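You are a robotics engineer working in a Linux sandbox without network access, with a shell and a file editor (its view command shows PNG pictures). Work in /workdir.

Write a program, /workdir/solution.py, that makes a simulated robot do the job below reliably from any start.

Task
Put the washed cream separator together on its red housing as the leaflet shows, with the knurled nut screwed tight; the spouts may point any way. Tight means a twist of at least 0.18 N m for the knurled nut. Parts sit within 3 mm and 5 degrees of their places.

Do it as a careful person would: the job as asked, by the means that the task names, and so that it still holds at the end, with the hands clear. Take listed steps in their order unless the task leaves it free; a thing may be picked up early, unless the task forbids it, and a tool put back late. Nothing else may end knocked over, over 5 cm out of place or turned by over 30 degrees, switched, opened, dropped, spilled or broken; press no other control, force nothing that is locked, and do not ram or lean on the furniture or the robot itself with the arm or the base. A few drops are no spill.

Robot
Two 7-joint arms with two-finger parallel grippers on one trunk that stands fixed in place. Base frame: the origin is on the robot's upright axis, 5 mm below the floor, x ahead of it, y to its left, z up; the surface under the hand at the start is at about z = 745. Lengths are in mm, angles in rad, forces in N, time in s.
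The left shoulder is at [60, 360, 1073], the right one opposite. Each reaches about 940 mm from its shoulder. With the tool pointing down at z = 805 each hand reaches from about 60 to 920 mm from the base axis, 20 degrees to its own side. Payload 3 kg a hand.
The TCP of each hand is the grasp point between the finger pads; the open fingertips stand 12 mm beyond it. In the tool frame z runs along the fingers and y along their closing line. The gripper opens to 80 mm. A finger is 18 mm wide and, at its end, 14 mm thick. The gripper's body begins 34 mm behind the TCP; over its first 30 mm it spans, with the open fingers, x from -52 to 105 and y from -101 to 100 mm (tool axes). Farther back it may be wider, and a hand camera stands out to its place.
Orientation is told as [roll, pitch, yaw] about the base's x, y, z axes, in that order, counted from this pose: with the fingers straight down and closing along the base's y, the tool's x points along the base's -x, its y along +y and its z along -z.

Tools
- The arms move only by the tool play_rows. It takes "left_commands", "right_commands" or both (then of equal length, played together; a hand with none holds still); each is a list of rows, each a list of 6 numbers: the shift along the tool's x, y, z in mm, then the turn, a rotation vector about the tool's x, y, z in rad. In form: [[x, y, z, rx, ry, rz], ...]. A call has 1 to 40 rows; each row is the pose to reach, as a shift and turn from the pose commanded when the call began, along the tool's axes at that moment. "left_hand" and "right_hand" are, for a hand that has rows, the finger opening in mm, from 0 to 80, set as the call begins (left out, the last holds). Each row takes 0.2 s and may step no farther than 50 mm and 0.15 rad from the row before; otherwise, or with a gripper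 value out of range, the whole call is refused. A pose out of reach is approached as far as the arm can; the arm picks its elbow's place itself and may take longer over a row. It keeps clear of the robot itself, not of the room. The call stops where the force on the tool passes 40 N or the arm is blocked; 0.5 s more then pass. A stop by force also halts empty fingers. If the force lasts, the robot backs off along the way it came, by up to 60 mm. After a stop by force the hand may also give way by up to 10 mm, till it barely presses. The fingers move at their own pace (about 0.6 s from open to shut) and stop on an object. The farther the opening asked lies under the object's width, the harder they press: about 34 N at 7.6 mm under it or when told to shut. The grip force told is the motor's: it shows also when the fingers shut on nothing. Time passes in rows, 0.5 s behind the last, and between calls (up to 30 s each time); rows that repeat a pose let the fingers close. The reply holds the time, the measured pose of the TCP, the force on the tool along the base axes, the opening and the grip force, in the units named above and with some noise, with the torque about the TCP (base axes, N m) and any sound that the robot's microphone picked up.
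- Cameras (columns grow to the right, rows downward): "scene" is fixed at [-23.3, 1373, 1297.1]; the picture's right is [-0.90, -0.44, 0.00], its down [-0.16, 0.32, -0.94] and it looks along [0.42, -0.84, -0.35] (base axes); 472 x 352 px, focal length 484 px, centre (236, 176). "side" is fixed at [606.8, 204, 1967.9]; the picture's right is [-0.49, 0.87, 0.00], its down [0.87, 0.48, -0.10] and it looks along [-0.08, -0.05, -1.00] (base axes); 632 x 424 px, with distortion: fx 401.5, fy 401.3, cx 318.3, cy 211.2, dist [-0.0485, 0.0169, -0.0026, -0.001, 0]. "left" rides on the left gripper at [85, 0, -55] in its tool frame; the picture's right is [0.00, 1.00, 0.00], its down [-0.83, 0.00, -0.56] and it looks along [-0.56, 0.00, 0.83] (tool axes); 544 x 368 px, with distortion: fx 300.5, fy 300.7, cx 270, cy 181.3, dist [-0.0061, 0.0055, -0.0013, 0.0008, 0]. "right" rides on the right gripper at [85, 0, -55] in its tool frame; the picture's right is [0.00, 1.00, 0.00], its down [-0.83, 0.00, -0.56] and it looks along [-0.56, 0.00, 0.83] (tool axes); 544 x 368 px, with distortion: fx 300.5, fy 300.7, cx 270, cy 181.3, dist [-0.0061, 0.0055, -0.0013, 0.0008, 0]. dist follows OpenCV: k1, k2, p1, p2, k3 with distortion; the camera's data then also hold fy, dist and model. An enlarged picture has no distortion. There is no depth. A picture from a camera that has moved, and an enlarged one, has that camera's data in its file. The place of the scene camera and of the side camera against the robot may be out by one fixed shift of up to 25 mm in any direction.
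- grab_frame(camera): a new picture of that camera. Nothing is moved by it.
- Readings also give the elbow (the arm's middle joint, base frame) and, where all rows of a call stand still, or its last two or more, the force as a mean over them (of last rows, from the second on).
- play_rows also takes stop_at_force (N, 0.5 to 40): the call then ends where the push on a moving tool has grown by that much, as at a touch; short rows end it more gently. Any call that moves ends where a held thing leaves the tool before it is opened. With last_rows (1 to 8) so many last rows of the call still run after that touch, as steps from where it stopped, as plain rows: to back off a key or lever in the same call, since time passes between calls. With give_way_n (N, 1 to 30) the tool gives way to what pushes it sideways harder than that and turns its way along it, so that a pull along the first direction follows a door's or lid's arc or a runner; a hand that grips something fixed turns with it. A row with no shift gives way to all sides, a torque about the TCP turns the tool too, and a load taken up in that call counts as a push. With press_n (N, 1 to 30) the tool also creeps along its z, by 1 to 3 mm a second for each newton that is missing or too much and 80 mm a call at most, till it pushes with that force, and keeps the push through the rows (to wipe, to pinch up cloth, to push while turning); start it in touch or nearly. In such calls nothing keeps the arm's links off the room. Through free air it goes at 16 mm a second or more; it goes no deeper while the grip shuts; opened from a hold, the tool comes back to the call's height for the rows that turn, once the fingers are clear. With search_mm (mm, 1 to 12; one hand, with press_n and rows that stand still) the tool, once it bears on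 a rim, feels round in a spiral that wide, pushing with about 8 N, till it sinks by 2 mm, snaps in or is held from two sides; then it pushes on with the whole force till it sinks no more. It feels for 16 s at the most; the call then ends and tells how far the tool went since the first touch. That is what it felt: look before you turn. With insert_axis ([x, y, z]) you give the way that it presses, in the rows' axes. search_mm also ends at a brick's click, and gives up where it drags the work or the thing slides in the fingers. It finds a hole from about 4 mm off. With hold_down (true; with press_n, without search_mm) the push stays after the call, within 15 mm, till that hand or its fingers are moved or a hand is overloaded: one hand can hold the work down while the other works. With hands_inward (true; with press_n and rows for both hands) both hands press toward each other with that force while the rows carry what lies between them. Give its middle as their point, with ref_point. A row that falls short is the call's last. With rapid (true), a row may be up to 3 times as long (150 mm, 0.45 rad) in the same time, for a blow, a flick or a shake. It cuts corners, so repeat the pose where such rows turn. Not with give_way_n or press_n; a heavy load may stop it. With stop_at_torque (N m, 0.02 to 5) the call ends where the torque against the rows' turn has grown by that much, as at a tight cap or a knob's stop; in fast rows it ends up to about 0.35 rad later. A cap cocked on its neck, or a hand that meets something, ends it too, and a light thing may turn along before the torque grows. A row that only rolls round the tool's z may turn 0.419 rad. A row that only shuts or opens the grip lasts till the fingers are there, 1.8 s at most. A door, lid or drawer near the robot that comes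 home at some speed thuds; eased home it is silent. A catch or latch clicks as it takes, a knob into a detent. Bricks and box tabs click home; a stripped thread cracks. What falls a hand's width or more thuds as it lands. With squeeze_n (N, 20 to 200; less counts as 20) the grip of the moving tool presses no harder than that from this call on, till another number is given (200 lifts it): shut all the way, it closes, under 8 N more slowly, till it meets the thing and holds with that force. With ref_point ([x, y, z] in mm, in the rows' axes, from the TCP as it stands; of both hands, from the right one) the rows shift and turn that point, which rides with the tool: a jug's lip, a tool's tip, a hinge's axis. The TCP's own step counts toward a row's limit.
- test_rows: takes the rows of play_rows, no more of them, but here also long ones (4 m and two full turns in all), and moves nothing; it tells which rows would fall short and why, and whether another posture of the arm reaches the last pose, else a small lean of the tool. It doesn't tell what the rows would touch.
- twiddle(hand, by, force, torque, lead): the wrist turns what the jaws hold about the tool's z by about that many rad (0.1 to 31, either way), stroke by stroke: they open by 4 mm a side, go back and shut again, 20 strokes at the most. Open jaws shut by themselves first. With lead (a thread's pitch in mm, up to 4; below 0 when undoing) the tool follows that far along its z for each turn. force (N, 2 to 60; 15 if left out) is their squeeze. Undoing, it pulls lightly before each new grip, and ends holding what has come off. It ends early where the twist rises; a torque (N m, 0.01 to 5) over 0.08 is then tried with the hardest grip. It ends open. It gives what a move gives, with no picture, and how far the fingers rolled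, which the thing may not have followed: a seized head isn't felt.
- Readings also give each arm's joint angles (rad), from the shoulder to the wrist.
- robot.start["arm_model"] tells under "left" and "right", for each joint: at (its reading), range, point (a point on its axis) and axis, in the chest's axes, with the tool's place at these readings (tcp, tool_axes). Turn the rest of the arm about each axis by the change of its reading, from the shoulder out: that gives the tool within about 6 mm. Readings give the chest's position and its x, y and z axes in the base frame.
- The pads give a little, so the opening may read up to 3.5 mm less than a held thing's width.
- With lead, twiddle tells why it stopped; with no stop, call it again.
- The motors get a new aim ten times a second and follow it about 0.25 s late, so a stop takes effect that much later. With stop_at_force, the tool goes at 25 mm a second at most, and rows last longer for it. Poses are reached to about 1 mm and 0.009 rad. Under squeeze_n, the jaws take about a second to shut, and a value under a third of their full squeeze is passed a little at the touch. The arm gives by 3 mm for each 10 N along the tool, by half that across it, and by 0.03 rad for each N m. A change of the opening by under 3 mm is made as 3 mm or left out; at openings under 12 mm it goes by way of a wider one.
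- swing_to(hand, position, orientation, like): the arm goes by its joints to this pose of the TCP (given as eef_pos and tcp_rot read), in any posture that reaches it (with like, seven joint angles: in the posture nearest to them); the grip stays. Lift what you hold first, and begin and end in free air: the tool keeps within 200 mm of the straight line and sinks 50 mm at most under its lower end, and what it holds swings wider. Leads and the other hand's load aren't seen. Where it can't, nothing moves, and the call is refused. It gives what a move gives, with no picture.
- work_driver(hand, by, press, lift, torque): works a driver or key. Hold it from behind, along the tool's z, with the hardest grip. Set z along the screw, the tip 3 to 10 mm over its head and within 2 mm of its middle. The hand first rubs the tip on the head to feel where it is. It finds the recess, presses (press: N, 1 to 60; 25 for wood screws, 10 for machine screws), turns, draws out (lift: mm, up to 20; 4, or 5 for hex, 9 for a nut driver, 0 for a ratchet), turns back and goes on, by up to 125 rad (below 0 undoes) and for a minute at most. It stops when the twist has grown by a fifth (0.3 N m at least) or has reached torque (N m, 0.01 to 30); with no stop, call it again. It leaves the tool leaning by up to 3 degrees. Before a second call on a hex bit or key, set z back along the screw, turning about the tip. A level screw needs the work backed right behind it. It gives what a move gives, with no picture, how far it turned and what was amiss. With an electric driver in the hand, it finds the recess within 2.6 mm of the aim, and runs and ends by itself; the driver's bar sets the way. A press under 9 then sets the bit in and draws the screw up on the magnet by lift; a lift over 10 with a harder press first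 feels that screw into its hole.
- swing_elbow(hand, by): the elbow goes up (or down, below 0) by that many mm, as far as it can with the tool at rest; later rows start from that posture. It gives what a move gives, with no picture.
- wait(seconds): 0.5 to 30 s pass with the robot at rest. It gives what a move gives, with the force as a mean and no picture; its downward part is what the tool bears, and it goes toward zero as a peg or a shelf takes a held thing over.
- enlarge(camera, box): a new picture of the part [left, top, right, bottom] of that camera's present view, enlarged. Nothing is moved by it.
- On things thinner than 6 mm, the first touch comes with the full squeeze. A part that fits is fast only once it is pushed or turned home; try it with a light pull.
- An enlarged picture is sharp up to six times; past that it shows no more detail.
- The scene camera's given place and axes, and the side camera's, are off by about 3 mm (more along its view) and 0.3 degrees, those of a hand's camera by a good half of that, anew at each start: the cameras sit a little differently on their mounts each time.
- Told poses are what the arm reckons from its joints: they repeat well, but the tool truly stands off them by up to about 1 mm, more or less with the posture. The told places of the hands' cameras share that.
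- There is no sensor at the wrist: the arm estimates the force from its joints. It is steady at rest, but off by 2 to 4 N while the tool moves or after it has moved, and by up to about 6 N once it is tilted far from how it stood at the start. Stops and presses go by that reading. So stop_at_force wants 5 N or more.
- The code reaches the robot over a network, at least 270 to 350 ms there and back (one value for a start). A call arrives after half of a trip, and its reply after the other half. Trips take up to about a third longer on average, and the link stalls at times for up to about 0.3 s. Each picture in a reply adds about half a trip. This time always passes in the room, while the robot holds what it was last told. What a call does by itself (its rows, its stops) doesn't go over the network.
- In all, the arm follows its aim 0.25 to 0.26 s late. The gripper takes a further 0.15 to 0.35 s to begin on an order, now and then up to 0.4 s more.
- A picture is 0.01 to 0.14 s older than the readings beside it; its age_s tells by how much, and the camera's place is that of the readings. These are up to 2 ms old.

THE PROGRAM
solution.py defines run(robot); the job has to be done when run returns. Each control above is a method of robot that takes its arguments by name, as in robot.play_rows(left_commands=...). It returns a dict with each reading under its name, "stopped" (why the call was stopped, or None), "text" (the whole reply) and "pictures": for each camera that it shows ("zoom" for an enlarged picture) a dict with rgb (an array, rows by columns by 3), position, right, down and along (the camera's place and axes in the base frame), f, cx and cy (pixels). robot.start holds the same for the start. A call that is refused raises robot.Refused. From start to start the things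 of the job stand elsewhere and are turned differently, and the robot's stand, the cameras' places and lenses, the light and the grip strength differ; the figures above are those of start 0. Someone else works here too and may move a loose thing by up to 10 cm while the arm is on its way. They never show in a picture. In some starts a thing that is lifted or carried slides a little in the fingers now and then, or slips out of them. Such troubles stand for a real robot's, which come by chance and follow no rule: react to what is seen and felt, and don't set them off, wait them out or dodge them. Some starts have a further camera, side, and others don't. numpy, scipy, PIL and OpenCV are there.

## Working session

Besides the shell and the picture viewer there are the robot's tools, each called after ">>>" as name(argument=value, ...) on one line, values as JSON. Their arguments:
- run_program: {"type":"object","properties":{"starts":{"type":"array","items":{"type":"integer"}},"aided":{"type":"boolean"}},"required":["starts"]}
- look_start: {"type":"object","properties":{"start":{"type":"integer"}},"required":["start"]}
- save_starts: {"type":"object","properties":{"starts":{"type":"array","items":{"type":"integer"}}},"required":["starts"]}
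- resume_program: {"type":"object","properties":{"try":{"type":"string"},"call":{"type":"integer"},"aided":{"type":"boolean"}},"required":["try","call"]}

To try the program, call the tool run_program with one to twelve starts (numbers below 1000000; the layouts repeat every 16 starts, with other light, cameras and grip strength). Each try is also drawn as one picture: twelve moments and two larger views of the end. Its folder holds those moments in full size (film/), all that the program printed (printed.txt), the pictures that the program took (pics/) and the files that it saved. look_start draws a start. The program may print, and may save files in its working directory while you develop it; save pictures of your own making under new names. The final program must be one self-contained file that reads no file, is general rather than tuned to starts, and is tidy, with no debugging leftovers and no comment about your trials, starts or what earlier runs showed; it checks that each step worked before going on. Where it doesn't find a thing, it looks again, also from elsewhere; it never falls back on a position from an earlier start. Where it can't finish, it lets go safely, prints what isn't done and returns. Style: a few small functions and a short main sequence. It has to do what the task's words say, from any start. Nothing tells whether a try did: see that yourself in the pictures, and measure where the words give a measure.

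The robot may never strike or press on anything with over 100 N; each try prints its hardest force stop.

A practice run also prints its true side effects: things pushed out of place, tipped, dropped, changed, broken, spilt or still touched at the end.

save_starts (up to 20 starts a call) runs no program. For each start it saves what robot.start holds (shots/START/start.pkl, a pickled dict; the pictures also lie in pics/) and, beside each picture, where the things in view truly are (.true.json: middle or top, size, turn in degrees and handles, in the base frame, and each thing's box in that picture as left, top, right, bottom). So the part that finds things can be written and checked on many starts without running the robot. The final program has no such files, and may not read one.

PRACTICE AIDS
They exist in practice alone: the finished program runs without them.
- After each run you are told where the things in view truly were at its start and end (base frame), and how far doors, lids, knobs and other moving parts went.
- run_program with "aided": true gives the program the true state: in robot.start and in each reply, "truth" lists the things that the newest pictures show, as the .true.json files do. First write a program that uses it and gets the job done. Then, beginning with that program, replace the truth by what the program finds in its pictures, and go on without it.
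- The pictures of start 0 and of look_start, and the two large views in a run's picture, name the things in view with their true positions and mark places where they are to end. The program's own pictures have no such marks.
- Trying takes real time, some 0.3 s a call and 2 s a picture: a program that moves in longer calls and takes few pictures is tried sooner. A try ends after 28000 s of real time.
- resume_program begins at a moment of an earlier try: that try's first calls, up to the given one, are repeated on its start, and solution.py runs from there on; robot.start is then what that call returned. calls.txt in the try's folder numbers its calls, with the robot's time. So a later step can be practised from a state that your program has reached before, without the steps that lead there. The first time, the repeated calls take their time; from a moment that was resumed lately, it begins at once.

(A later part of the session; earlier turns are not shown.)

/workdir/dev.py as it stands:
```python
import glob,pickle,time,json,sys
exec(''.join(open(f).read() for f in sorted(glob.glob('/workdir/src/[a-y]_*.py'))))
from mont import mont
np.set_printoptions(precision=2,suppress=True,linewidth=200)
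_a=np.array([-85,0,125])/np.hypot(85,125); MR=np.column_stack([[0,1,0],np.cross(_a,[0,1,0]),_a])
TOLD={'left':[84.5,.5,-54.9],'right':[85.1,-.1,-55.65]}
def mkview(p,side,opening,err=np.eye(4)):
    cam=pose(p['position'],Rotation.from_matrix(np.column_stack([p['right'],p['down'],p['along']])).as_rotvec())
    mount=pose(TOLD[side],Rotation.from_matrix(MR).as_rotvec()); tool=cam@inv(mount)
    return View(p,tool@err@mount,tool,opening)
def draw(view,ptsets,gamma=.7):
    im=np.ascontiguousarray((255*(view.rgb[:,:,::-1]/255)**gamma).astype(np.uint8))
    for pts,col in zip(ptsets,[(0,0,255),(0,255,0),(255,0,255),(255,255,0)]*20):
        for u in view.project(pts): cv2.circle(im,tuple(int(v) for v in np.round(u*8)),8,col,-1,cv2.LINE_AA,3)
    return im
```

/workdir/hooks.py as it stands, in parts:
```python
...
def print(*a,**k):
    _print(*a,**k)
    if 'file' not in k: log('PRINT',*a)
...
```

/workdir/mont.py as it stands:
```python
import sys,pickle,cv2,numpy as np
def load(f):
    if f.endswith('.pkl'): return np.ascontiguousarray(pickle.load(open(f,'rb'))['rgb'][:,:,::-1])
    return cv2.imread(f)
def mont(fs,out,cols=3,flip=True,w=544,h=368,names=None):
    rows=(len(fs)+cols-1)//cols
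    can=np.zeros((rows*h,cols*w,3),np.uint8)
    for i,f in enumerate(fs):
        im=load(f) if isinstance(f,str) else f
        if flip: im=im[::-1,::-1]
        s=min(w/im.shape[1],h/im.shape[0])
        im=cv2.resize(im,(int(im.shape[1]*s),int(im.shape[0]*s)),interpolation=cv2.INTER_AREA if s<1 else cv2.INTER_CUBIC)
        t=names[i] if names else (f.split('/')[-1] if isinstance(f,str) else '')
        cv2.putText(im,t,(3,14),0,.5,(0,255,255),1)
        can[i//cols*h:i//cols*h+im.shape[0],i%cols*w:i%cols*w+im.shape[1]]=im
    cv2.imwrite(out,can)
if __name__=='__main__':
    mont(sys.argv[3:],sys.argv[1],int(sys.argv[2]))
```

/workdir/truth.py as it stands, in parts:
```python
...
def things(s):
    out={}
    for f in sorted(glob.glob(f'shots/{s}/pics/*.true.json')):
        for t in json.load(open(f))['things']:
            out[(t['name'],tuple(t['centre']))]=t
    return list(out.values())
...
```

```bash
cd /workdir; cat src/e_plan.py src/f_act.py src/g_main.py
```

```text
# ---------------------------------------------------------------- choosing a grip

@dataclass
class Plan:
    cost: float
    hand: Hand
    grip: Grip
    take: np.ndarray    # the tool's pose where the part is taken
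    give: np.ndarray    # and where it is put


def effort(bench, hand, tool, opening, things):
    """How awkward it is to come down on this pose among the things; infinite where it can't be done."""
    strain = max(hand.strain(at) for at in (tool, raised(tool, 60), hand.over(tool, bench.clear + 30)))
    if strain == np.inf:
        return strain
    near = [thing for thing in things if apart(thing.at, tool) < 330]
    swept = np.vstack([apply(raised(tool, by), hand_points(opening)) for by in (0, 30, 60, 90, 120)])
    room = min(clearance(swept, near), clearance(hand.wrist(tool) + circles([(70, -55)], 12)[0], near))
    return strain + 0.25 * hand.roll(tool) ** 2 + 3 * max(0, 1 - room / 25) ** 2 if room > 3 else np.inf


def ways_to_grip(bench, hand, grip, at, side, lean, things):
    """The possible (effort, tool pose) for one kind of grip, all ways round."""
    tools = [grip.tool(at, hand.bearing(at) + hand.sign * roll, side, lean) for roll in np.arange(-1.75, 1.6, 0.25)]
    rated = [(effort(bench, hand, tool, grip.opening, things), tool) for tool in tools]
    return [way for way in rated if way[0] < np.inf]


def bar_cost(thing, grip, take, give, others):
    """The fingers should miss a thing's bar, and a pipe should not end up over things still to be taken."""
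    bar = thing.part.bar
    if not bar:
        return 0
    room = bar.distances(apply(inv(thing.at) @ take, hand_points(grip.opening))).min()
    tip = give @ inv(take) @ thing.at @ pose(bar.high)
    over = [max(0, 1 - (apart(tip, other.at) - other.part.radius) / 130) for other in others]
    return max(0, 4 - room) + 4 * sum(over) * (thing.part is not RING)


def plan_carry(bench, thing, target, upright=False):
    """The easiest way for one hand to bring the thing to the target, or None."""
    grip, plans = thing.part.grips[0 if thing.at[2, 3] > bench.table + 6 else -1], []
    others = [other for other in bench.loose if other is not thing]
    around = [others + bench.stack * int(apart(at, bench.rim.at) > 30) for at in (thing.at, target)]
    leans = [lean for lean in np.arange(-3, 7) / 10 if abs(lean) <= (0 if upright else grip.lean)]
    for hand, side, lean in product(bench.hands, (1, -1) if grip.radius else (1,), leans):
        if min(hand.sign * thing.at[1, 3], hand.sign * target[1, 3]) < -230:
            continue
        takes = ways_to_grip(bench, hand, grip, thing.at, side, lean, around[0])
        gives = takes and ways_to_grip(bench, hand, grip, target, side, lean, around[1])
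        for (taking, take), (giving, give) in product(takes, gives):
            cost = taking + giving + 4 * abs(lean) + bar_cost(thing, grip, take, give, others)
            plans.append(Plan(cost + apart(take, hand.rest) / 1000, hand, grip, take, give))
    return min(plans, key=lambda plan: plan.cost, default=None)


def plan_relay(bench, thing, seat):
    """Where no hand reaches both the thing and its seat: the way to a place from which one does."""
    nearer = min(bench.hands, key=lambda hand: apart(hand.rest, seat))
    handy = pose((520, 60 * nearer.sign, 0))
    options = []
    for place in sorted(bench.free_places(thing.part), key=lambda place: apart(place, handy))[:24:3]:
        onward = plan_carry(bench, Thing(thing.part, place), seat, upright=thing.part is NUT)
        plan = onward and plan_carry(bench, thing, place)
        if plan:
            options.append((plan.cost + onward.cost, plan, place))
    if not options:
        raise Trouble(f"the {thing.part.name} is out of reach")
    return min(options, key=lambda option: option[0])[1:]


# ---------------------------------------------------------------- taking and putting

def take(bench, thing, plan):
    hand, part, grip = plan.hand, thing.part, plan.grip
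    hold = inv(thing.at) @ plan.take
    over_top = part.height - grip.height + 12 - grip.beyond
    bench.loose.remove(thing)
    bench.go(hand, raised(plan.take, over_top + 35), grip.opening)
    for _ in range(3):
        seen = fit(hand.look_at(thing), thing, (4, 4, 4, 0, 0, 0), bench.stack)
        if seen.support < 0.6:
            raise Trouble(f"the {part.name} is no longer where it was")
        moved, thing = np.linalg.norm((seen.at - thing.at)[:3, 3]), seen
        if moved < 5:
            break
        hand.move(raised(thing.at @ hold, over_top + 35))
    hand.settle(raised(thing.at @ hold, over_top + 5))
    if hand.feel(raised(hand.aim, -over_top - 5)) > 3:
        raise Trouble(f"the fingers met something on the way to the {part.name}")
    if not hand.reply["stopped"]:
        hand.settle(thing.at @ hold)
    hand.load = Thing(part, inv(hand.pose) @ thing.at)
    hand.grip(0)
    hand.feel(raised(hand.aim, 20))
    try:
        hand.look_at_load()
    except Trouble:
        hand.feel(raised(hand.aim, -18))
        let_go(hand)
        raise


def tool_for(hand, tool, target):
    """The pose, turned like `tool`, that has the hand's load stand upright at the target."""
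    return turned(target, yaw_of(tool @ hand.load.at)) @ inv(hand.load.at)


def line_up(bench, hand, height, gap, offset):
    """Bring the load over its seat, measuring both in one picture."""
    view = hand.look_at_load(bench.rim)
    bench.follow_rim(view, (1.5, 1.5, 0, 0, 0, 0), [Thing(hand.load.part, view.tool @ hand.load.at)])
    hand.settle(tool_for(hand, hand.aim, pose((*offset, gap)) @ bench.seat(height)))


def lower_on_seat(bench, hand, give, height):
    """Thread the load on the stack, as far down as the hand can follow it."""
    part, hover = hand.load.part, bench.clear - bench.table - height
    bench.go(hand, tool_for(hand, give, bench.seat(height + hover)))
    for offset in [(0, 0), (0, 0), (1.2, 0), (-0.6, 1), (-0.6, -1)]:
        line_up(bench, hand, height, hover, offset)
        start, points = hand.aim, apply(hand.aim, hand_points(part.grips[0].opening))
        way = next((way for way in np.arange(hover) if clearance(points - (0, 0, way), bench.stack) < 2.5), hover)
        if part.radius > 50 and hover > 20 and hand.feel(raised(start, 11 - hover)) < 3:
            line_up(bench, hand, height, 11, offset)
        hand.feel(raised(hand.aim, (start - hand.aim)[2, 3] - way - (way == hover)))
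        hand.look_at_load()
        slack = 15 if part is NUT else 2.5 if way == hover else hover - way + 8
        if off_seat(Thing(part, hand.pose @ hand.load.at), bench.seat(height)) < slack:
            return
        hand.move(start, step=10)
    raise Trouble(f"the {part.name} does not go down on its seat")


def off_seat(thing, seat):
    """How far a thing is off its seat: to the side, or in height at its bearing rim."""
    rise = abs((thing.at - seat)[2, 3]) + tilt_of(thing.at) * min(thing.part.radius, 55)
    return max(apart(thing.at, seat), rise)


def let_go(hand):
    grip, part = hand.load.part.grips[0], hand.load.part
    hand.load = None
    hand.grip(min(80, max(grip.opening, hand.opening + 8)))
    hand.move(raised(hand.aim, part.height - grip.height + 50), step=15)


def set_down(bench, hand, give, place):
    bench.go(hand, tool_for(hand, give, raised(place, 30)))
    hand.look_at_load()
    hand.move(tool_for(hand, give, raised(place, 15)), step=10)
    hand.feel(raised(hand.aim, -15.5))
    bench.loose.insert(0, Thing(hand.load.part, turned(place, yaw_of(hand.pose @ hand.load.at))))
    let_go(hand)


def check_seat(bench, hand, part, height, yaw=0.0):
    """Whether the part sits on its seat. One that lies askew there counts as loose again."""
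    seat = bench.seat(height)
    view = hand.look_at(Thing(part, seat), bench.rim)
    for lift, tilt in ((0, 0.03), (6, 0.12)):
        seen = fit(view, Thing(part, turned(raised(seat, lift), yaw)), (2, 2, 2 + lift, tilt, tilt, 0), bench.stack)
        if seen.support > 0.65 and off_seat(seen, seat) < 2.8:
            bench.stack.append(Thing(part, pose((*seen.at[:2, 3], seat[2, 3]), (0, 0, yaw))))
            return True
    if seen.support > 0.65 and seen.at[2, 3] > seat[2, 3]:
        bench.loose.insert(0, seen)
    return False


# ---------------------------------------------------------------- the nut

PITCH = 2.0     # mm a turn
TIGHT = 0.32    # N m, well over what the task asks
HOLD_HOOD = Grip(0, 23, 8, 67.5, 80)


def helix(tool, by, pitch):
    count = int(np.ceil(abs(by) / 0.4)) or 1
    return [tool @ pose((0, 0, a * pitch / (2 * np.pi)), (0, 0, a)) for a in by * np.arange(1, count + 1) / count]


def centre_on_nut(bench, hand):
    """Set the open fingers round the nut. Tells how high it stands over the housing's foot."""
    nut = Thing(NUT, pose(hand.pose[:3, 3] - (0, 0, 14)))
    nut = fit(hand.look_at(nut), nut, (2, 2, 2, 0.03, 0.03, 0), bench.stack)
    if nut.support < 0.6 or apart(nut.at, bench.rim.at) > 4:
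        raise Trouble("the nut is not on its thread")
    hand.settle(pose(nut.at[:3, 3] + (0, 0, 14.5), (0, 0, yaw_of(hand.aim))) @ DOWN)
    return nut.at[2, 3] - bench.table


def run_down(bench, hand, height):
    """Spin the nut down in long strokes, till it is home or takes the bowl round with it."""
    back, forth = (np.array(hand.roll_range) + (0.35, -0.35))[::-hand.sign]
    heights = [np.inf] * 2
    hand.move(pose(hand.aim[:3, 3], (0, 0, yaw_of(hand.aim))) @ DOWN)
    hand.play(helix(hand.aim, hand.sign * (hand.reading("joint angles")[6] - back), 0))
    for _ in range(16):
        pressed = raised(hand.aim, -2.5)
        stroke = helix(pressed, hand.sign * (hand.reading("joint angles")[6] - forth), 0.75 * PITCH)
        hand.play([hand.aim, hand.aim, pressed, *stroke], 0)
        eased = raised(hand.aim, 2.5)
        hand.play([eased] * 3 + helix(eased, hand.sign * (hand.reading("joint angles")[6] - back), 0), 42)
        heights.append(centre_on_nut(bench, hand))
        if heights[-1] > heights[-3] - 0.8 or height + 1 > heights[-1] > heights[-2] - 0.6:
            break


def hold_hood(bench, hand):
    """Grip the hood from the side, under the hand at the nut. Gives the pose to draw back to."""
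    hood, turner = bench.stack[-1], bench.other(hand)
    ways = []
    for yaw, lean in product(np.arange(0.3, 1.7, 0.15), (1.19, 1.08)):
        tool = HOLD_HOOD.tool(hood.at, -hand.sign * yaw, lean=lean)
        cost = effort(bench, hand, tool @ pose((0, 0, -70)), 80, bench.loose) + effort(bench, hand, tool, 80, bench.loose)
        ways.append((cost - 0.5 * hand.roll(tool) ** 2 + abs(yaw - 1.4) - lean, tool))
    cost, tool = min(ways, key=lambda way: way[0])
    if cost == np.inf:
        raise Trouble("there is no room to hold the hood")
    facing = pose(turner.aim[:3, 3], (0, 0, yaw_of(tool) + np.pi + 0.45)) @ DOWN
    turner.play(helix(turner.aim, turner.sign * (turner.roll(turner.aim) - turner.roll(facing)), 0))
    away = raised(tool @ pose((0, 0, -150)), 30)
    hand.travel(away, bench.table + TANK.height + 20, 80)
    return away, tool


def twist(hand, holder):
    """One short stroke at the nut. Tells the most twist that the holding hand felt."""
    start, felt = hand.aim, [0.0]
    hand.grip(0)
    zero = hand.reply[f"{holder.side}_ft_torque"][2]
    while max(felt) < TIGHT and len(felt) < 14:
        hand.play(helix(hand.aim, 0.07, PITCH))
        felt.append(zero - hand.reply[f"{holder.side}_ft_torque"][2])
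    hand.grip(42)
    hand.move(start)
    return max(felt)


def tighten(bench, hand, height):
    """The bowl turns freely on its spindle, so the other hand holds it against the nut's twist."""
    holder = bench.other(hand)
    away, tool = hold_hood(bench, holder)
    try:
        holder.move(tool @ pose((0, 0, -50)), step=25)
        if holder.feel(tool) > 4:
            raise Trouble("the fingers met something on the way to the hood")
        holder.grip(0)
        if abs(holder.opening - HOLD_HOOD.width) > 4:
            raise Trouble("the hood is not held")
        for stroke in range(40):
            felt, stands = twist(hand, holder), centre_on_nut(bench, hand)
            if felt >= (TIGHT if stroke < 2 else 0.25) and stands < height + 2:
                return
        raise Trouble("the nut does not come tight")
    finally:
        holder.grip(80)
        holder.move(tool @ pose((0, 0, -50)), away, step=25)
        bench.park(holder)


# ---------------------------------------------------------------- the job

def bring(bench, thing, height):
    """Bring a thing to its seat, or a step nearer to it. Tells whether it sits there now."""
    part, seat = thing.part, bench.seat(height)
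    plan = plan_carry(bench, thing, seat, upright=part is NUT)
    if not plan:
        plan, place = plan_relay(bench, thing, seat)
        take(bench, thing, plan)
        set_down(bench, plan.hand, plan.give, place)
        return False
    hand = plan.hand
    if part is TANK:    # it will hide its seat
        bench.measure_stack(hand)
    take(bench, thing, plan)
    lower_on_seat(bench, hand, plan.give, height)
    yaw = yaw_of(hand.pose @ hand.load.at)
    if part is NUT:
        run_down(bench, hand, height)
        tighten(bench, hand, height)
    let_go(hand)
    return check_seat(bench, hand, part, height, yaw)


def install(bench, part, height):
    for _ in range(6):
        bench.search([part])
        thing = next(thing for thing in bench.loose if thing.part is part)
        try:
            if bring(bench, thing, height):
                return
        except Trouble as trouble:
            print(f"{part.name}: {trouble}")
            place = thing.at[:2, 3]
            for hand in bench.hands:
                if hand.load:
                    hand.grip(0)
                    if hand.opening > 1.5 or part is NUT:
                        raise
                    hand.load, place = None, hand.pose[:2, 3]
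            bench.scan(place - (100, 0))
    raise Trouble(f"the {part.name} could not be put in its place")


def run(robot):
    bench, steps = Bench(robot), list(STEPS)
    try:
        for hand in bench.hands:
            hand.travel(hand.rest, bench.table + 330)
            hand.calibrate()
        bench.search([HOUSING] + [part for part, _ in STEPS])
        bench.stack = [next(thing for thing in bench.loose if thing.part is HOUSING)]
        bench.loose.remove(bench.rim)
        bench.measure_stack(bench.hands[int(bench.rim.at[1, 3] < 0)], rise=3)
        while steps:
            install(bench, *steps[0])
            steps.pop(0)
    except (Trouble, robot.Refused) as trouble:
        print(f"Stopped: {trouble}. Not done:", ", ".join(part.name for part, _ in steps))
        return
    for hand in bench.hands:
        bench.park(hand)
```

```bash
cd /workdir; cut -c1-190 runs/018_start0/log.txt | sed -n '22,200p'
```

```text
   41   v12 scan<search bowl hood [ 357.7 -232.   742.6] tilt 0.0 d [ 2.  -3.2 -2.4] q 0.28 op 80.1
   41   v13 scan<search cone disc [ 365.4 -115.2  742.7] tilt 0.0 d [ 1.9  2.4 -2.3] q 0.95 op 80.1
   41   v13 scan<search bowl hood [ 364.6 -144.9  750.3] tilt 0.0 d [ 1.5 -7.3  5.3] q 0.23 op 80.1
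   41   v13 scan<search necked disc [ 365.5 -114.6  727.6] tilt 0.0 d [  0.4   6.2 -17.4] q 0.62 op 80.1
   41   v14 scan<search necked disc [373.8  -5.6 742.6] tilt 0.0 d [ 1.6  3.3 -2.4] q 1.00 op 80.1
   41   v14 scan<search cone disc [373.8  -6.  743.1] tilt 0.0 d [ 0.3 -7.4 -1.9] q 0.42 op 80.1
   41   v15 scan<search cone disc [ 547.6 -367.5  741.4] tilt 0.0 d [ 1.   0.9 -3.6] q 0.88 op 80.1
   41   v15 scan<search necked disc [ 546.4 -367.1  729.7] tilt 0.0 d [  6.5   0.3 -15.3] q 0.59 op 80.1
   41   v15 scan<search bowl hood [ 522.1 -364.   749.9] tilt 0.0 d [-0.8  1.6  4.9] q 0.28 op 80.1
   41   v16 scan<search rubber ring [ 807.  -289.9  739.5] tilt 0.0 d [-6.5 -3.7 -5.5] q 0.42 op 80.1
   41   v16 scan<search bowl base [ 799.3 -292.2  750. ] tilt 0.0 d [ 1.8 -3.7  5. ] q 0.31 op 80.1
   41   v16 scan<search cone disc [ 802.2 -288.5  747.2] tilt 0.0 d [-1.8 -1.3  2.2] q 0.31 op 80.1
   41 SCAN (400, -330) 15 cpu 20
   63   v17 follow_rim<measure_stack housing [551.8 189.1 744.4] tilt 0.0 d [ 0.4 -0.1  0.2] q 0.96 op 80.1
   63 PLAN bowl base [354.5 212.3] ('left', 'cost 0.27', 'rolls 0.00 0.00', 'lean 0.00')
   68   v18 take<bring bowl base [355.1 213.  744.6] tilt 0.0 d [0.5 0.7 3.3] q 0.88 op 40.0
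   78   feel left 0.4 [-0.1 -0.4 -0. ]  [ 0.5 -1.7 -0.5]
   82   feel left 0.5 [-0.3  0.2 -0.3]  [-0.3 -1.2 -2.8]
   82   v19 look_at_load<take bowl base [355.  213.4 764.6] tilt 0.3 d [ 0.  -0.3 -0.1] q 0.92 op 20.1
   88   v20 look_at_load<line_up bowl base [552.  188.4 882.3] tilt 0.8 d [ 0.2 -0.1  0. ] q 0.94 op 20.1
   88   v20 follow_rim<line_up housing [551.7 188.7 744.4] tilt 0.0 d [-0.1 -0.4  0. ] q 0.96 op 20.1
   92   feel left 1.2 [-0.3  0.2  1.1]  [-1.   1.5  1.5]
   92   v21 look_at_load<lower_on_seat bowl base [551.4 189.  837.7] tilt 0.5 d [-0.2  0.1  0.2] q 0.94 op 20.1
   98   v22 check_seat<bring bowl base [551.3 189.3 837.4] tilt 0.3 d [-0.4  0.6 -0. ] q 0.96 op 40.0
   98 SEAT bowl base True cpu 22
   98 PLAN rubber ring [713.5 274.2] ('left', 'cost 2.94', 'rolls -0.05 -0.06', 'lean 0.25')
  104   v23 take<bring rubber ring [713.5 273.6 756.4] tilt 0.0 d [-0.  -0.6  1.1] q 1.00 op 13.9
  112   feel left 0.3 [-0.  -0.2  0.2]  [ 0.  -0.8 -0.2]
  121   feel left 0.5 [ 0.1 -0.1 -0.5]  [-1.5 -0.6  0.8]
  121   v24 look_at_load<take rubber ring [713.  276.4 777.5] tilt 0.6 d [-1.6  2.6  1.8] q 0.93 op 5.3
  126   v25 look_at_load<line_up rubber ring [552.  187.2 942. ] tilt 1.0 d [ 0.7 -1.6 -1.3] q 0.96 op 5.3
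  126   v25 follow_rim<line_up housing [551.8 189.1 744.4] tilt 0.0 d [0.  0.3 0. ] q 0.99 op 5.3
  132   feel left 0.4 [-0.2 -0.2 -0.3]  [ 0.5 -0.3 -0.3]
  132   v26 look_at_load<lower_on_seat rubber ring [551.6 190.6 922.7] tilt 0.7 d [-0.6  1.3  1.1] q 0.94 op 5.3
  136   v27 check_seat<bring rubber ring [551.8 188.5 841.6] tilt 0.2 d [ 0.  -0.6 -1.8] q 0.89 op 14.3
  136 SEAT rubber ring True cpu 24
  136 PLAN cone disc [416.4  91.6] ('left', 'cost 0.37', 'rolls 0.50 0.00', 'lean 0.00')
  142   v28 take<bring cone disc [417.   92.6 744.2] tilt 0.0 d [0.6 1.  2.3] q 0.98 op 46.2
  148   feel left 0.6 [-0.3 -0.3  0.3]  [ 1.  -1.1  0. ]
  153   feel left 0.5 [-0.4 -0.  -0.2]  [-0.2 -1.5 -1.4]
  153   v29 look_at_load<take cone disc [416.4  92.8 764.2] tilt 0.3 d [-0.7  0.4  0.2] q 0.99 op 27.5
  156 TROUBLE left stopped in row 6 (left hand): the held thing left the tool; the commanded pose is now the measured one [552.  189.  971.1] goal [551.9 189.  971.1] [ 0.5 -0.1  0. ] 0.0 [ 
  156 PRINT cone disc: stopped in row 6 (left hand): the held thing left the tool; the commanded pose is now the measured one
  164   v30 scan<install cone disc [824.4  -7.7 746.6] tilt 0.0 d [-3.5 -1.4  2.2] q 0.22 op 80.1
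  164   v30 scan<install necked disc [817.1  -2.1 744.6] tilt 0.0 d [ 2.8 -2.7  0.2] q 0.27 op 80.1
  164   v30 scan<install float [819.   -4.2 746.2] tilt 0.0 d [-2.3  2.9  1.8] q 0.30 op 80.1
  164   v31 scan<install necked disc [825.9 -93.9 746.8] tilt 0.0 d [ 0.7 -3.   2.4] q 0.22 op 80.1
  164 SCAN [451.9 189. ] 11 cpu 29
  164 PLAN cone disc [ 359.3 -215.2] ('right', 'cost 0.11', 'rolls 0.00 0.00', 'lean 0.00')
  177   v32 take<bring cone disc [ 359.  -215.4  744.1] tilt 0.0 d [-0.3 -0.2  1.9] q 0.93 op 46.1
  185   feel left 1.2 [-0.2  0.8  0.9]  [-0.2 -0.7  0.8]
  194   feel left 1.1 [-0.1  1.   0.4]  [ 0.6 -1.1  1.2]
  194   v33 look_at_load<take cone disc [ 358.2 -214.8  764.6] tilt 0.2 d [-0.6  0.8  0.6] q 0.97 op 27.5
  200   v34 look_at_load<line_up cone disc [550.4 188.9 945.7] tilt 0.5 d [-0.1 -0.1 -0. ] q 0.93 op 27.5
  200   v34 follow_rim<line_up housing [551.6 190.2 744.4] tilt 0.0 d [-0.2  1.1  0. ] q 0.97 op 27.5
  210   feel left 1.7 [-0.9  0.5  1.3]  [ 0.  -2.   2.1]
  210   v35 look_at_load<lower_on_seat cone disc [551.3 190.5 865. ] tilt 0.8 d [ 0.   0.  -0.1] q 0.63 op 27.5
  215   v36 check_seat<bring cone disc [551.4 190.4 852.7] tilt 0.2 d [-0.2  0.2  6.3] q 0.84 op 45.6
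  215   v36 check_seat<bring cone disc [551.4 190.4 852.7] tilt 0.1 d [-0.2  0.2  0.3] q 0.84 op 45.6
  215 SEAT cone disc False cpu 32
  215 PLAN cone disc [551.4 190.4] ('left', 'cost 0.27', 'rolls 0.00 0.00', 'lean 0.00')
  226   v37 take<bring cone disc [552.3 189.1 852.2] tilt 0.1 d [ 0.9 -1.4 -0.5] q 0.87 op 46.1
  234   feel left 12.7 [ 0.5 -1.2 12.6] touch [ 0.9 -1.4  2.3]
  234 PRINT cone disc: the fingers met something on the way to the cone disc
  238   v38 scan<install cone disc [825.9  -8.4 744.6] tilt 0.0 d [-2.7  1.5  0.2] q 0.22 op 80.1
  238   v38 scan<install necked disc [816.9  -2.3 744.2] tilt 0.0 d [ 1.9  0.7 -0.2] q 0.27 op 80.1
  238   v38 scan<install float [818.7  -4.4 746. ] tilt 0.0 d [-0.2  0.5  1.6] q 0.31 op 80.1
  238 SCAN [451.4 190.4] 10 cpu 36
  238 PLAN cone disc [ 365.4 -115.2] ('right', 'cost 0.21', 'rolls 0.00 0.00', 'lean 0.00')
  251   v39 take<bring cone disc [ 365.5 -115.7  744.2] tilt 0.0 d [ 0.  -0.4  1.5] q 0.90 op 45.6
  255   feel left 0.7 [0.1 0.6 0.4]  [ 0.  -2.   1.2]
  264   feel left 0.8 [-0.3  0.3  0.7]  [-0.1 -1.5 -0.1]
  264   v40 look_at_load<take cone disc [ 364.6 -116.   764.3] tilt 0.3 d [-0.5 -0.   0.4] q 0.90 op 28.1
  270   v41 look_at_load<line_up cone disc [550.8 190.3 944.6] tilt 0.5 d [ 0.  -0.1 -0.1] q 0.95 op 28.1
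  270   v41 follow_rim<line_up housing [551.6 190.4 744.4] tilt 0.0 d [0.  0.2 0. ] q 0.96 op 28.1
  277   feel left 0.9 [-0.   0.   0.9]  [-0.4 -1.9  0. ]
  277   v42 look_at_load<lower_on_seat cone disc [552.3 190.7 864.6] tilt 0.9 d [ 0.  -0.1 -0. ] q 0.64 op 28.1
  282   v43 check_seat<bring cone disc [552.7 193.  851.6] tilt 4.9 d [1.1 2.6 5.2] q 0.61 op 46.1
  282   v43 check_seat<bring cone disc [552.2 190.9 858.6] tilt 0.1 d [0.6 0.5 6.2] q 0.81 op 46.1
  282 SEAT cone disc False cpu 38
  282 PLAN cone disc [552.2 190.9] ('left', 'cost 0.27', 'rolls -0.00 0.00', 'lean 0.00')
  293   v44 take<bring cone disc [553.1 189.6 858.3] tilt 0.1 d [ 0.9 -1.3 -0.3] q 0.90 op 46.1
  299   feel left 3.1 [0.4 0.  3.1] touch [-0.3 -0.7 -0.7]
  299 PRINT cone disc: the fingers met something on the way to the cone disc
  303   v45 scan<install cone disc [827.6  -7.4 747.1] tilt 0.0 d [1.1 0.1 2.7] q 0.22 op 80.1
  303   v45 scan<install necked disc [816.7  -2.3 744.9] tilt 0.0 d [ 3.7 -1.8  0.5] q 0.25 op 80.1
  303   v45 scan<install float [818.4  -4.  746.9] tilt 0.0 d [-3.1  0.6  2.5] q 0.29 op 80.1
  303 SCAN [452.2 190.9] 9 cpu 42
  303 PLAN cone disc [ 547.6 -367.5] ('right', 'cost 0.17', 'rolls 0.00 0.00', 'lean 0.00')
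  316   v46 take<bring cone disc [ 545.8 -367.4  744. ] tilt 0.0 d [-1.8  0.1  2.6] q 0.92 op 46.1
  323   feel left 2.0 [-1.8  0.8 -0.5]  [ 0.9 -0.7  0. ]
  333   feel left 1.7 [-1.1  0.9 -1. ]  [-0.3 -0.7  0.2]
  333   v47 look_at_load<take cone disc [ 545.7 -367.7  764.2] tilt 0.4 d [-0.1 -0.4  0.8] q 0.98 op 28.2
  340   v48 look_at_load<line_up cone disc [550.4 190.6 944.3] tilt 0.4 d [-0.  -0.1 -0.1] q 0.91 op 28.2
  340   v48 follow_rim<line_up housing [551.6 190.2 744.4] tilt 0.0 d [-0.  -0.2  0. ] q 0.97 op 28.2
  348   feel left 1.4 [-0.8  0.6  1. ]  [ 0.8 -1.4  0. ]
  348   v49 look_at_load<lower_on_seat cone disc [551.6 190.8 864.9] tilt 0.7 d [ 0.1  0.1 -0.1] q 0.67 op 28.2
  353   v50 check_seat<bring cone disc [554.9 194.2 854.3] tilt 4.0 d [3.3 4.  7.9] q 0.53 op 46.2
  353   v50 check_seat<bring cone disc [551.6 190.6 864.3] tilt 0.4 d [-0.   0.4 11.9] q 0.85 op 46.2
  353 SEAT cone disc False cpu 45
  353 PRINT Stopped: the cone disc could not be put in its place. Not done: cone disc, cone disc, cone disc, cone disc, necked disc, bowl hood, knurled nut, skim milk spout, cream spout, flo
```

```bash
cd /workdir; cat sv.py sub.py; cut -c1-190 runs/018_start6/log.txt | sed -n '26,70p'; echo; cut -c1-330 runs/018_start1/log.txt | tail -8
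```

```text
from dev import *
BY={p.name:p for p in globals().copy().values() if isinstance(p,Part)}
def lv(f):
    d=pickle.load(open(f,'rb')); return View(d['pic'],d['camera'],d['tool'],d['opening']),[Thing(BY[n],a) for n,a in d['bodies']]
def get(run,n): return lv(glob.glob(f'/workdir/runs/{run}/v{int(n):03d}*')[0])
def overlay(v,b): return draw(v,[apply(t.at,rim_points(v,t)[0][::3]) for t in b])
if __name__=='__main__':
    ims=[];names=[]
    for a in sys.argv[1:]:
        if '_' in a: run_=a; continue
        ims.append(overlay(*get(run_,a))); names.append(run_+' '+a)
    big=len(ims)<=6
    mont(ims,'pics/m1.png',min(len(ims),3 if big else 4),names=names,w=544 if big else 400,h=368 if big else 272)
def sub(f,a,b):
    f='/workdir/'+f; s=open(f).read(); assert a in s,(f,a); open(f,'w').write(s.replace(a,b))
def between(f,a,b,new):
    f='/workdir/'+f; s=open(f).read(); i=s.index(a); j=s.index(b,i+1) if b else len(s); open(f,'w').write(s[:i]+new+s[j:])
   43   v12 scan<search bowl hood [ 525.1 -248.   748.3] tilt 0.0 d [-4.3 -4.7  3.3] q 0.33 op 80.0
   43   v13 scan<search cone disc [ 596.4 -351.6  742.5] tilt 0.0 d [ 2.   1.5 -2.5] q 0.92 op 80.0
   43   v13 scan<search necked disc [ 596.5 -351.6  728.2] tilt 0.0 d [  6.4   0.8 -16.8] q 0.63 op 80.0
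   43   v14 scan<search necked disc [ 637.7 -211.1  745. ] tilt 0.0 d [-1.1  1.9 -0. ] q 0.98 op 80.0
   43   v14 scan<search cone disc [ 638.  -211.1  744.5] tilt 0.0 d [-6.3 -1.3 -0.5] q 0.42 op 80.0
   43   v15 scan<search bowl hood [653.8 137.8 748.5] tilt 0.0 d [-5.3 -5.2  3.5] q 0.25 op 80.0
   43 SCAN (400, -330) 13 cpu 19
   57   v16 scan<search cone disc [ 705.  -528.6  745.5] tilt 0.0 d [0.7 0.5 0.5] q 0.95 op 80.0
   57   v17 scan<search cone disc [1060.1  -44.6  739.3] tilt 0.0 d [ 5.6  4.4 -5.7] q 0.27 op 80.0
   57   v17 scan<search necked disc [1047.5  -48.9  737.4] tilt 0.0 d [ 7.8  5.8 -7.6] q 0.23 op 80.0
   57   v18 scan<search rubber ring [1139.5 -246.   743.4] tilt 0.0 d [ 4.9  0.6 -1.6] q 0.27 op 80.0
   57   v19 scan<search cone disc [1089.7 -130.8  746.2] tilt 0.0 d [-0.9  0.8  1.2] q 0.24 op 80.0
   57   v20 scan<search cone disc [1059.4  -44.9  739.9] tilt 0.0 d [ 5.   4.1 -5.1] q 0.32 op 80.0
   57   v20 scan<search necked disc [1038.2  -53.6  749.1] tilt 0.0 d [-1.5  1.1  4.1] q 0.24 op 80.0
   57   v20 scan<search rubber ring [1047.9  -52.1  743.7] tilt 0.0 d [-0.7 -2.9 -1.3] q 0.30 op 80.0
   57 SCAN (640, -220) 14 cpu 26
   71 SCAN (420, -20) 14 cpu 28
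   77   v21 scan<search rubber ring [1103.2 -356.9  737.6] tilt 0.0 d [-3.   5.  -7.4] q 0.38 op 80.0
   77   v21 scan<search cone disc [1099.7 -358.4  746. ] tilt 0.0 d [-1.7  0.9  1. ] q 0.29 op 80.0
   77   v22 scan<search rubber ring [1135.9 -217.9  744.2] tilt 0.0 d [ 1.6  4.5 -0.8] q 0.28 op 80.0
   77   v22 scan<search necked disc [1107.8 -218.7  746.4] tilt 0.0 d [-0.   0.9  1.4] q 0.23 op 80.0
   77   v23 scan<search necked disc [1045.5  -50.9  747.2] tilt 0.0 d [ 9.8 -3.1  2.2] q 0.40 op 80.0
   77 SCAN (640, -450) 14 cpu 33
   92   v24 scan<search cone disc [ 552.9 -234.9  741.9] tilt 0.0 d [ 4.6 -1.5 -3.1] q 0.73 op 80.0
   92   v24 scan<search necked disc [ 552.4 -234.2  728.8] tilt 0.0 d [  6.8  -7.  -16.2] q 0.54 op 80.0
   92   v24 scan<search bowl hood [ 530.  -196.7  745.4] tilt 0.0 d [-3.6  5.9  0.4] q 0.18 op 80.0
   92   v25 scan<search cone disc [ 597.  -354.3  742.6] tilt 0.0 d [ 1.1 -2.5 -2.4] q 0.87 op 80.0
   92   v25 scan<search cone disc [ 578.5 -325.8  746.2] tilt 0.0 d [-0.4  1.3  1.2] q 0.21 op 80.0
   92 SCAN (420, 20) 14 cpu 38
  104   v26 scan<search milk tank [880.5 388.3 746.7] tilt 0.0 d [-1.2  1.3  1.7] q 0.85 op 80.0
  104 SCAN (600, 560) 15 cpu 40
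  115   v27 follow_rim<measure_stack housing [749.6 -12.9 746.6] tilt 0.0 d [-0.1 -0.2  0.1] q 0.98 op 80.0
  115 PLAN bowl base [573.4  11.2] ('right', 'cost 0.65', 'rolls 0.00 0.00', 'lean 0.00')
  119   v28 take<bring bowl base [573.6  15.  743.7] tilt 0.0 d [0.2 3.8 0.3] q 0.07 op 40.0
  119 PRINT bowl base: the bowl base is no longer where it was
  129   v29 scan<install bowl base [611.7  27.3 745.5] tilt 0.0 d [ 0.6 -0.1 -1. ] q 0.78 op 80.0
  129   v29 scan<install necked disc [600.6  30.8 763.9] tilt 0.0 d [ 1.2 -0.6 17.3] q 0.33 op 80.0
  129   v29 scan<install cone disc [610.   26.3 746.1] tilt 0.0 d [ 4.9 -4.3 -0.5] q 0.19 op 80.0
  129   v29 scan<install rubber ring [612.5  22.6 753.6] tilt 0.0 d [-2.6  4.2  7. ] q 0.28 op 80.0
  129   v29 scan<install bowl hood [598.3  29.4 765.7] tilt 0.0 d [10.7 -3.6 19.1] q 0.35 op 80.0
  129   v30 scan<install necked disc [ 680.4 -472.1  749.6] tilt 0.0 d [3.  4.1 3. ] q 0.20 op 80.0
  129 SCAN [473.4  11.2] 14 cpu 47
  129 PLAN bowl base [611.7  27.3] ('right', 'cost 0.70', 'rolls 0.25 0.00', 'lean 0.00')
  145   v31 take<bring bowl base [609.7  26.6 747.4] tilt 0.0 d [-2.  -0.7  1.8] q 0.81 op 40.0
  154   feel left 0.9 [0.6 0.1 0.6]  [-0.2 -0.4  0.3]

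  172 SEAT rubber ring True cpu 42
  172 PLAN cone disc [ 288.8 -154.8] ('left', 'cost 0.56', 'rolls -0.00 0.00', 'lean 0.00')
  178   v37 take<bring cone disc [ 288.1 -156.9  742.5] tilt 0.0 d [-0.7 -2.1  1.4] q 0.79 op 46.4
  183   feel left 0.7 [-0.4 -0.1 -0.5]  [ 1.1  1.5 -0.9]
  184 TROUBLE left stopped in row 1 (left hand): the force on the tool passed its limit at 40 N (the readings are from after the stop); the commanded pose is now the measured one [ 288.3 -157.4  770.7] goal [ 288.1 -156.9  770.5] [0.6 1.9 0.4] 31.6 [ 0.9  0.6  0.2  2.1 -0.3  0.5  0.2]
  184 PRINT cone disc: stopped in row 1 (left hand): the force on the tool passed its limit at 40 N (the readings are from after the stop); the commanded pose is now the measured one
  187   EXTRA [('stops so far', '1, the hardest at 40 N')]
  187 PRINT Stopped: stopped in row 1 (left hand): the force on the tool passed its limit at 40 N (the readings are from after the stop); the commanded pose is now the measured one. Not done: cone disc, cone disc, cone disc, cone disc, necked disc, bowl hood, knurled nut, skim milk spout, cream spout, float chamber, float, milk 
```

```bash
cd /workdir; cat truth.py; python -c "
from truth import *
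for s in (1,6):
    for t in things(s): print(s,t)
" | cut -c1-200 | head -50; grep -n "take<bring\|measure_stack\|calib" runs/018_start1/log.txt | cut -c1-150;  cut -c1-190 runs/018_start6/log.txt | sed -n '71,100p'
```

```text
import json,glob,pickle,os
def things(s):
    out={}
    for f in sorted(glob.glob(f'shots/{s}/pics/*.true.json')):
        for t in json.load(open(f))['things']:
            out[(t['name'],tuple(t['centre']))]=t
    return list(out.values())
if __name__=='__main__':
  for s in range(16):
    d=pickle.load(open(f'shots/{s}/start.pkl','rb'))
    print('==',s,d['left_eef_pos'],d['right_eef_pos'],d['left_tcp_rot'],d['right_tcp_rot'],{c:(p['rgb'].shape[:2],p['f']) for c,p in d['pictures'].items()})
    print('; '.join(f"{t['name']} {[int(v) for v in t['centre'][:2]]} {[int(v) for v in t['size']]} y{int(t['yaw'])}"+(f" TILT{t['tilt']}" if t['tilt'] else '') for t in sorted(things(s),key=lambda t:t['name'])), things(s)[0]['foot_top_z'])
1 {'name': 'bowl base', 'centre': [305.0, 0.0, 786.0], 'size': [76.0, 76.0, 86.0], 'yaw': -92.0, 'tilt': 0, 'foot_top_z': [743.0, 829.0], 'box': [327, 191, 346, 224]}
1 {'name': 'rubber ring', 'centre': [689.0, 98.0, 757.0], 'size': [68.0, 68.0, 4.0], 'yaw': -109.0, 'tilt': 0, 'foot_top_z': [755.0, 760.0], 'box': [191, 192, 215, 206]}
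1 {'name': 'cone disc', 'centre': [400.0, -112.0, 753.0], 'size': [57.0, 57.0, 19.0], 'yaw': 55.0, 'tilt': 0, 'foot_top_z': [743.0, 762.0], 'box': [318, 182, 337, 195]}
1 {'name': 'cone disc', 'centre': [288.0, -156.0, 753.0], 'size': [57.0, 57.0, 19.0], 'yaw': -45.0, 'tilt': 0, 'foot_top_z': [743.0, 762.0], 'box': [359, 184, 372, 193]}
1 {'name': 'cone disc', 'centre': [335.0, -322.0, 753.0], 'size': [57.0, 57.0, 19.0], 'yaw': -84.0, 'tilt': 0, 'foot_top_z': [743.0, 762.0], 'box': [366, 158, 379, 167]}
1 {'name': 'cone disc', 'centre': [342.0, -448.0, 753.0], 'size': [57.0, 57.0, 19.0], 'yaw': -12.0, 'tilt': 0, 'foot_top_z': [743.0, 762.0]}
1 {'name': 'necked disc', 'centre': [574.0, -74.0, 760.0], 'size': [57.0, 57.0, 33.0], 'yaw': 95.0, 'tilt': 0, 'foot_top_z': [743.0, 776.0]}
1 {'name': 'bowl hood', 'centre': [292.0, 378.0, 775.0], 'size': [68.0, 68.0, 62.0], 'yaw': 102.0, 'tilt': 0, 'foot_top_z': [743.0, 806.0], 'box': [261, 284, 293, 322]}
1 {'name': 'skim milk spout', 'centre': [539.0, -226.0, 762.0], 'size': [204.0, 116.0, 37.0], 'yaw': -92.0, 'tilt': 0, 'foot_top_z': [743.0, 780.0], 'box': [277, 143, 321, 175]}
1 {'name': 'cream spout', 'centre': [512.0, -446.0, 766.0], 'size': [204.0, 116.0, 45.0], 'yaw': 149.0, 'tilt': 0, 'foot_top_z': [743.0, 788.0], 'box': [315, 112, 359, 146]}
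1 {'name': 'float chamber', 'centre': [292.0, 175.0, 765.0], 'size': [116.0, 116.0, 43.0], 'yaw': 29.0, 'tilt': 0, 'foot_top_z': [743.0, 786.0], 'box': [294, 229, 342, 272]}
1 {'name': 'float', 'centre': [301.0, 478.0, 758.0], 'size': [52.0, 52.0, 29.0], 'yaw': -28.0, 'tilt': 0, 'foot_top_z': [743.0, 772.0], 'box': [236, 327, 263, 350]}
1 {'name': 'milk tank', 'centre': [501.0, 400.0, 802.0], 'size': [231.0, 231.0, 118.0], 'yaw': -95.0, 'tilt': 0, 'foot_top_z': [743.0, 861.0], 'box': [132, 218, 240, 306]}
1 {'name': 'knurled nut', 'centre': [363.0, -221.0, 749.0], 'size': [33.0, 33.0, 12.0], 'yaw': -106.0, 'tilt': 0, 'foot_top_z': [743.0, 755.0], 'box': [348, 170, 359, 179]}
1 {'name': 'leaflet', 'centre': [769.0, -288.0, 876.0], 'size': [420.0, 193.0, 265.0], 'yaw': -94.0, 'tilt': 0, 'foot_top_z': [743.0, 1009.0], 'box': [188, 44, 307, 175]}
1 {'name': 'ring rest', 'centre': [689.0, 98.0, 749.0], 'size': [90.0, 22.0, 12.0], 'yaw': -19.0, 'tilt': 0, 'foot_top_z': [743.0, 755.0], 'box': [191, 192, 216, 210]}
6 {'name': 'bowl base', 'centre': [575.0, 12.0, 790.0], 'size': [76.0, 76.0, 86.0], 'yaw': 81.0, 'tilt': 0, 'foot_top_z': [747.0, 833.0], 'box': [295, 154, 320, 180]}
6 {'name': 'rubber ring', 'centre': [868.0, 59.0, 762.0], 'size': [68.0, 68.0, 4.0], 'yaw': -67.0, 'tilt': 0, 'foot_top_z': [759.0, 764.0], 'box': [348, 241, 372, 265]}
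6 {'name': 'cone disc', 'centre': [617.0, -95.0, 757.0], 'size': [57.0, 57.0, 19.0], 'yaw': 137.0, 'tilt': 0, 'foot_top_z': [747.0, 766.0], 'box': [268, 184, 288, 202]}
6 {'name': 'cone disc', 'centre': [552.0, -232.0, 757.0], 'size': [57.0, 57.0, 19.0], 'yaw': -81.0, 'tilt': 0, 'foot_top_z': [747.0, 766.0], 'box': [217, 180, 236, 198]}
6 {'name': 'cone disc', 'centre': [596.0, -350.0, 757.0], 'size': [57.0, 57.0, 19.0], 'yaw': -102.0, 'tilt': 0, 'foot_top_z': [747.0, 766.0], 'box': [181, 207, 201, 225]}
6 {'name': 'cone disc', 'centre': [707.0, -525.0, 757.0], 'size': [57.0, 57.0, 19.0], 'yaw': -76.0, 'tilt': 0, 'foot_top_z': [747.0, 766.0], 'box': [131, 263, 151, 283]}
6 {'name': 'necked disc', 'centre': [639.0, -210.0, 764.0], 'size': [57.0, 57.0, 33.0], 'yaw': -94.0, 'tilt': 0, 'foot_top_z': [747.0, 780.0], 'box': [233, 204, 252, 222]}
6 {'name': 'bowl hood', 'centre': [632.0, 374.0, 779.0], 'size': [68.0, 68.0, 62.0], 'yaw': 103.0, 'tilt': 0, 'foot_top_z': [747.0, 810.0], 'box': [415, 130, 440, 155]}
6 {'name': 'skim milk spout', 'centre': [848.0, -266.0, 766.0], 'size': [204.0, 116.0, 37.0], 'yaw': -92.0, 'tilt': 0, 'foot_top_z': [747.0, 785.0], 'box': [208, 260, 283, 305]}
6 {'name': 'cream spout', 'centre': [732.0, -359.0, 770.0], 'size': [204.0, 116.0, 45.0], 'yaw': 91.0, 'tilt': 0, 'foot_top_z': [747.0, 793.0], 'box': [159, 242, 236, 287]}
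6 {'name': 'float chamber', 'centre': [575.0, 161.0, 769.0], 'size': [116.0, 116.0, 43.0], 'yaw': -98.0, 'tilt': 0, 'foot_top_z': [747.0, 790.0], 'box': [334, 128, 375, 169]}
6 {'name': 'float', 'centre': [694.0, 196.0, 762.0], 'size': [52.0, 52.0, 29.0], 'yaw': 168.0, 'tilt': 0, 'foot_top_z': [747.0, 776.0], 'box': [372, 173, 389, 191]}
6 {'name': 'milk tank', 'centre': [882.0, 389.0, 806.0], 'size': [231.0, 231.0, 118.0], 'yaw': -74.0, 'tilt': 0, 'foot_top_z': [747.0, 865.0], 'box': [439, 165, 527, 249]}
6 {'name': 'knurled nut', 'centre': [746.0, -206.0, 753.0], 'size': [33.0, 33.0, 12.0], 'yaw': -97.0, 'tilt': 0, 'foot_top_z': [747.0, 759.0], 'box': [249, 240, 262, 252]}
6 {'name': 'ring rest', 'centre': [868.0, 59.0, 753.0], 'size': [90.0, 22.0, 12.0], 'yaw': 23.0, 'tilt': 0, 'foot_top_z': [747.0, 759.0], 'box': [345, 239, 374, 268]}
1:    6 calib [ 1.8 -2.4 -0.6]
2:   12 calib [ 0.5 -0.2 -0.6]
56:   94   v26 follow_rim<measure_stack housing [469.1  15.8 743.2] tilt 0.0 d [-1.  -0.2  1.4] q 0.95 op 80.0
58:  104   v27 take<bring bowl base [305.4   0.9 743. ] tilt 0.0 d [ 0.2 -1.4  3.1] q 0.89 op 40.0
69:  141   v32 take<bring rubber ring [688.7  99.  754.8] tilt 0.0 d [-1.5 -0.8  0.8] q 0.99 op 14.0
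80:  178   v37 take<bring cone disc [ 288.1 -156.9  742.5] tilt 0.0 d [-0.7 -2.1  1.4] q 0.79 op 46.4
  163   feel left 1.0 [0.6 0.1 0.8]  [-0.1 -0.7 -2.7]
  163   v32 look_at_load<take bowl base [610.1  26.6 767.3] tilt 0.4 d [ 0.4  0.1 -0.5] q 0.91 op 19.6
  168   v33 look_at_load<line_up bowl base [749.2 -13.4 884.6] tilt 2.7 d [-0.5 -0.2 -0.4] q 0.80 op 19.6
  168   v33 follow_rim<line_up housing [749.7 -13.2 746.6] tilt 0.0 d [ 0.2 -0.3  0. ] q 0.97 op 19.6
  175   feel left 2.2 [0.6 0.3 2.1]  [ 0.5 -0.2  2.2]
  175   v34 look_at_load<lower_on_seat bowl base [750.2 -12.8 841.3] tilt 2.9 d [0.2 0.2 0.8] q 0.87 op 19.6
  178   v35 look_at_load<line_up bowl base [750.5 -12.6 883.3] tilt 1.4 d [ 0.7  0.1 -2.2] q 0.75 op 19.4
  178   v35 follow_rim<line_up housing [749.9 -13.  746.6] tilt 0.0 d [0.1 0.2 0. ] q 0.94 op 19.4
  183   feel left 0.8 [0.7 0.1 0.3]  [-0.4 -1.1 -1.8]
  183   v36 look_at_load<lower_on_seat bowl base [749.7 -13.5 841.4] tilt 2.5 d [-0.8 -0.1  2.2] q 0.86 op 19.4
  186   v37 look_at_load<line_up bowl base [750.1 -13.1 885.8] tilt 0.6 d [ 0.7  0.  -1.8] q 0.77 op 19.4
  186   v37 follow_rim<line_up housing [749.9 -13.3 746.6] tilt 0.0 d [ 0.1 -0.3  0. ] q 0.98 op 19.4
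  194   feel left 1.2 [0.5 0.9 0.6]  [-0.6  0.4 -0.8]
  194   v38 look_at_load<lower_on_seat bowl base [750.1 -13.5 840.9] tilt 2.1 d [-0.7  0.   1.7] q 0.84 op 19.4
  197   v39 look_at_load<line_up bowl base [750.9 -14.4 884.7] tilt 0.5 d [ 0.4 -0.1 -1.6] q 0.79 op 19.4
  197   v39 follow_rim<line_up housing [749.8 -13.1 746.6] tilt 0.0 d [-0.1  0.2  0. ] q 0.96 op 19.4
  206   feel left 1.3 [1.  0.1 0.8]  [ 0.8 -0.2  0.2]
  206   v40 look_at_load<lower_on_seat bowl base [749.3 -12.6 841.2] tilt 2.2 d [-0.6  0.1  1.8] q 0.85 op 19.4
  209   v41 look_at_load<line_up bowl base [749.7 -12.2 884.4] tilt 0.7 d [ 1.2  0.  -2.1] q 0.71 op 19.4
  209   v41 follow_rim<line_up housing [749.5 -13.  746.6] tilt 0.0 d [-0.3  0.1  0. ] q 0.96 op 19.4
  217   feel left 1.9 [1.1 0.6 1.4]  [ 2.5  0.6 -0.5]
  217   v42 look_at_load<lower_on_seat bowl base [749.8 -12.9 841.8] tilt 3.8 d [0.5 0.5 2. ] q 0.84 op 19.4
  220 PRINT bowl base: the bowl base does not go down on its seat
  222 PRINT Stopped: the bowl base does not go down on its seat. Not done: bowl base, rubber ring, cone disc, cone disc, cone disc, cone disc, necked disc, bowl hood, knurled nut, skim milk 
```

```bash
cd /workdir; cat dev.py | head -30; python sv.py 018_start6 32 33 34 37 018_start1 37 018_start0 35; head -3 runs/018_start6/log.txt
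```

```text
import glob,pickle,time,json,sys
exec(''.join(open(f).read() for f in sorted(glob.glob('/workdir/src/[a-y]_*.py'))))
from mont import mont
np.set_printoptions(precision=2,suppress=True,linewidth=200)
_a=np.array([-85,0,125])/np.hypot(85,125); MR=np.column_stack([[0,1,0],np.cross(_a,[0,1,0]),_a])
TOLD={'left':[84.5,.5,-54.9],'right':[85.1,-.1,-55.65]}
def mkview(p,side,opening,err=np.eye(4)):
    cam=pose(p['position'],Rotation.from_matrix(np.column_stack([p['right'],p['down'],p['along']])).as_rotvec())
    mount=pose(TOLD[side],Rotation.from_matrix(MR).as_rotvec()); tool=cam@inv(mount)
    return View(p,tool@err@mount,tool,opening)
def draw(view,ptsets,gamma=.7):
    im=np.ascontiguousarray((255*(view.rgb[:,:,::-1]/255)**gamma).astype(np.uint8))
    for pts,col in zip(ptsets,[(0,0,255),(0,255,0),(255,0,255),(255,255,0)]*20):
        for u in view.project(pts): cv2.circle(im,tuple(int(v) for v in np.round(u*8)),8,col,-1,cv2.LINE_AA,3)
    return im
    6 calib [ 2. -1. -1.]
   12 calib [ 0.7  1.5 -1.2]
   15   v1 scan<search float chamber [574.3 160.6 746.3] tilt 0.0 d [-2.   2.1  1.3] q 0.99 op 80.0
```

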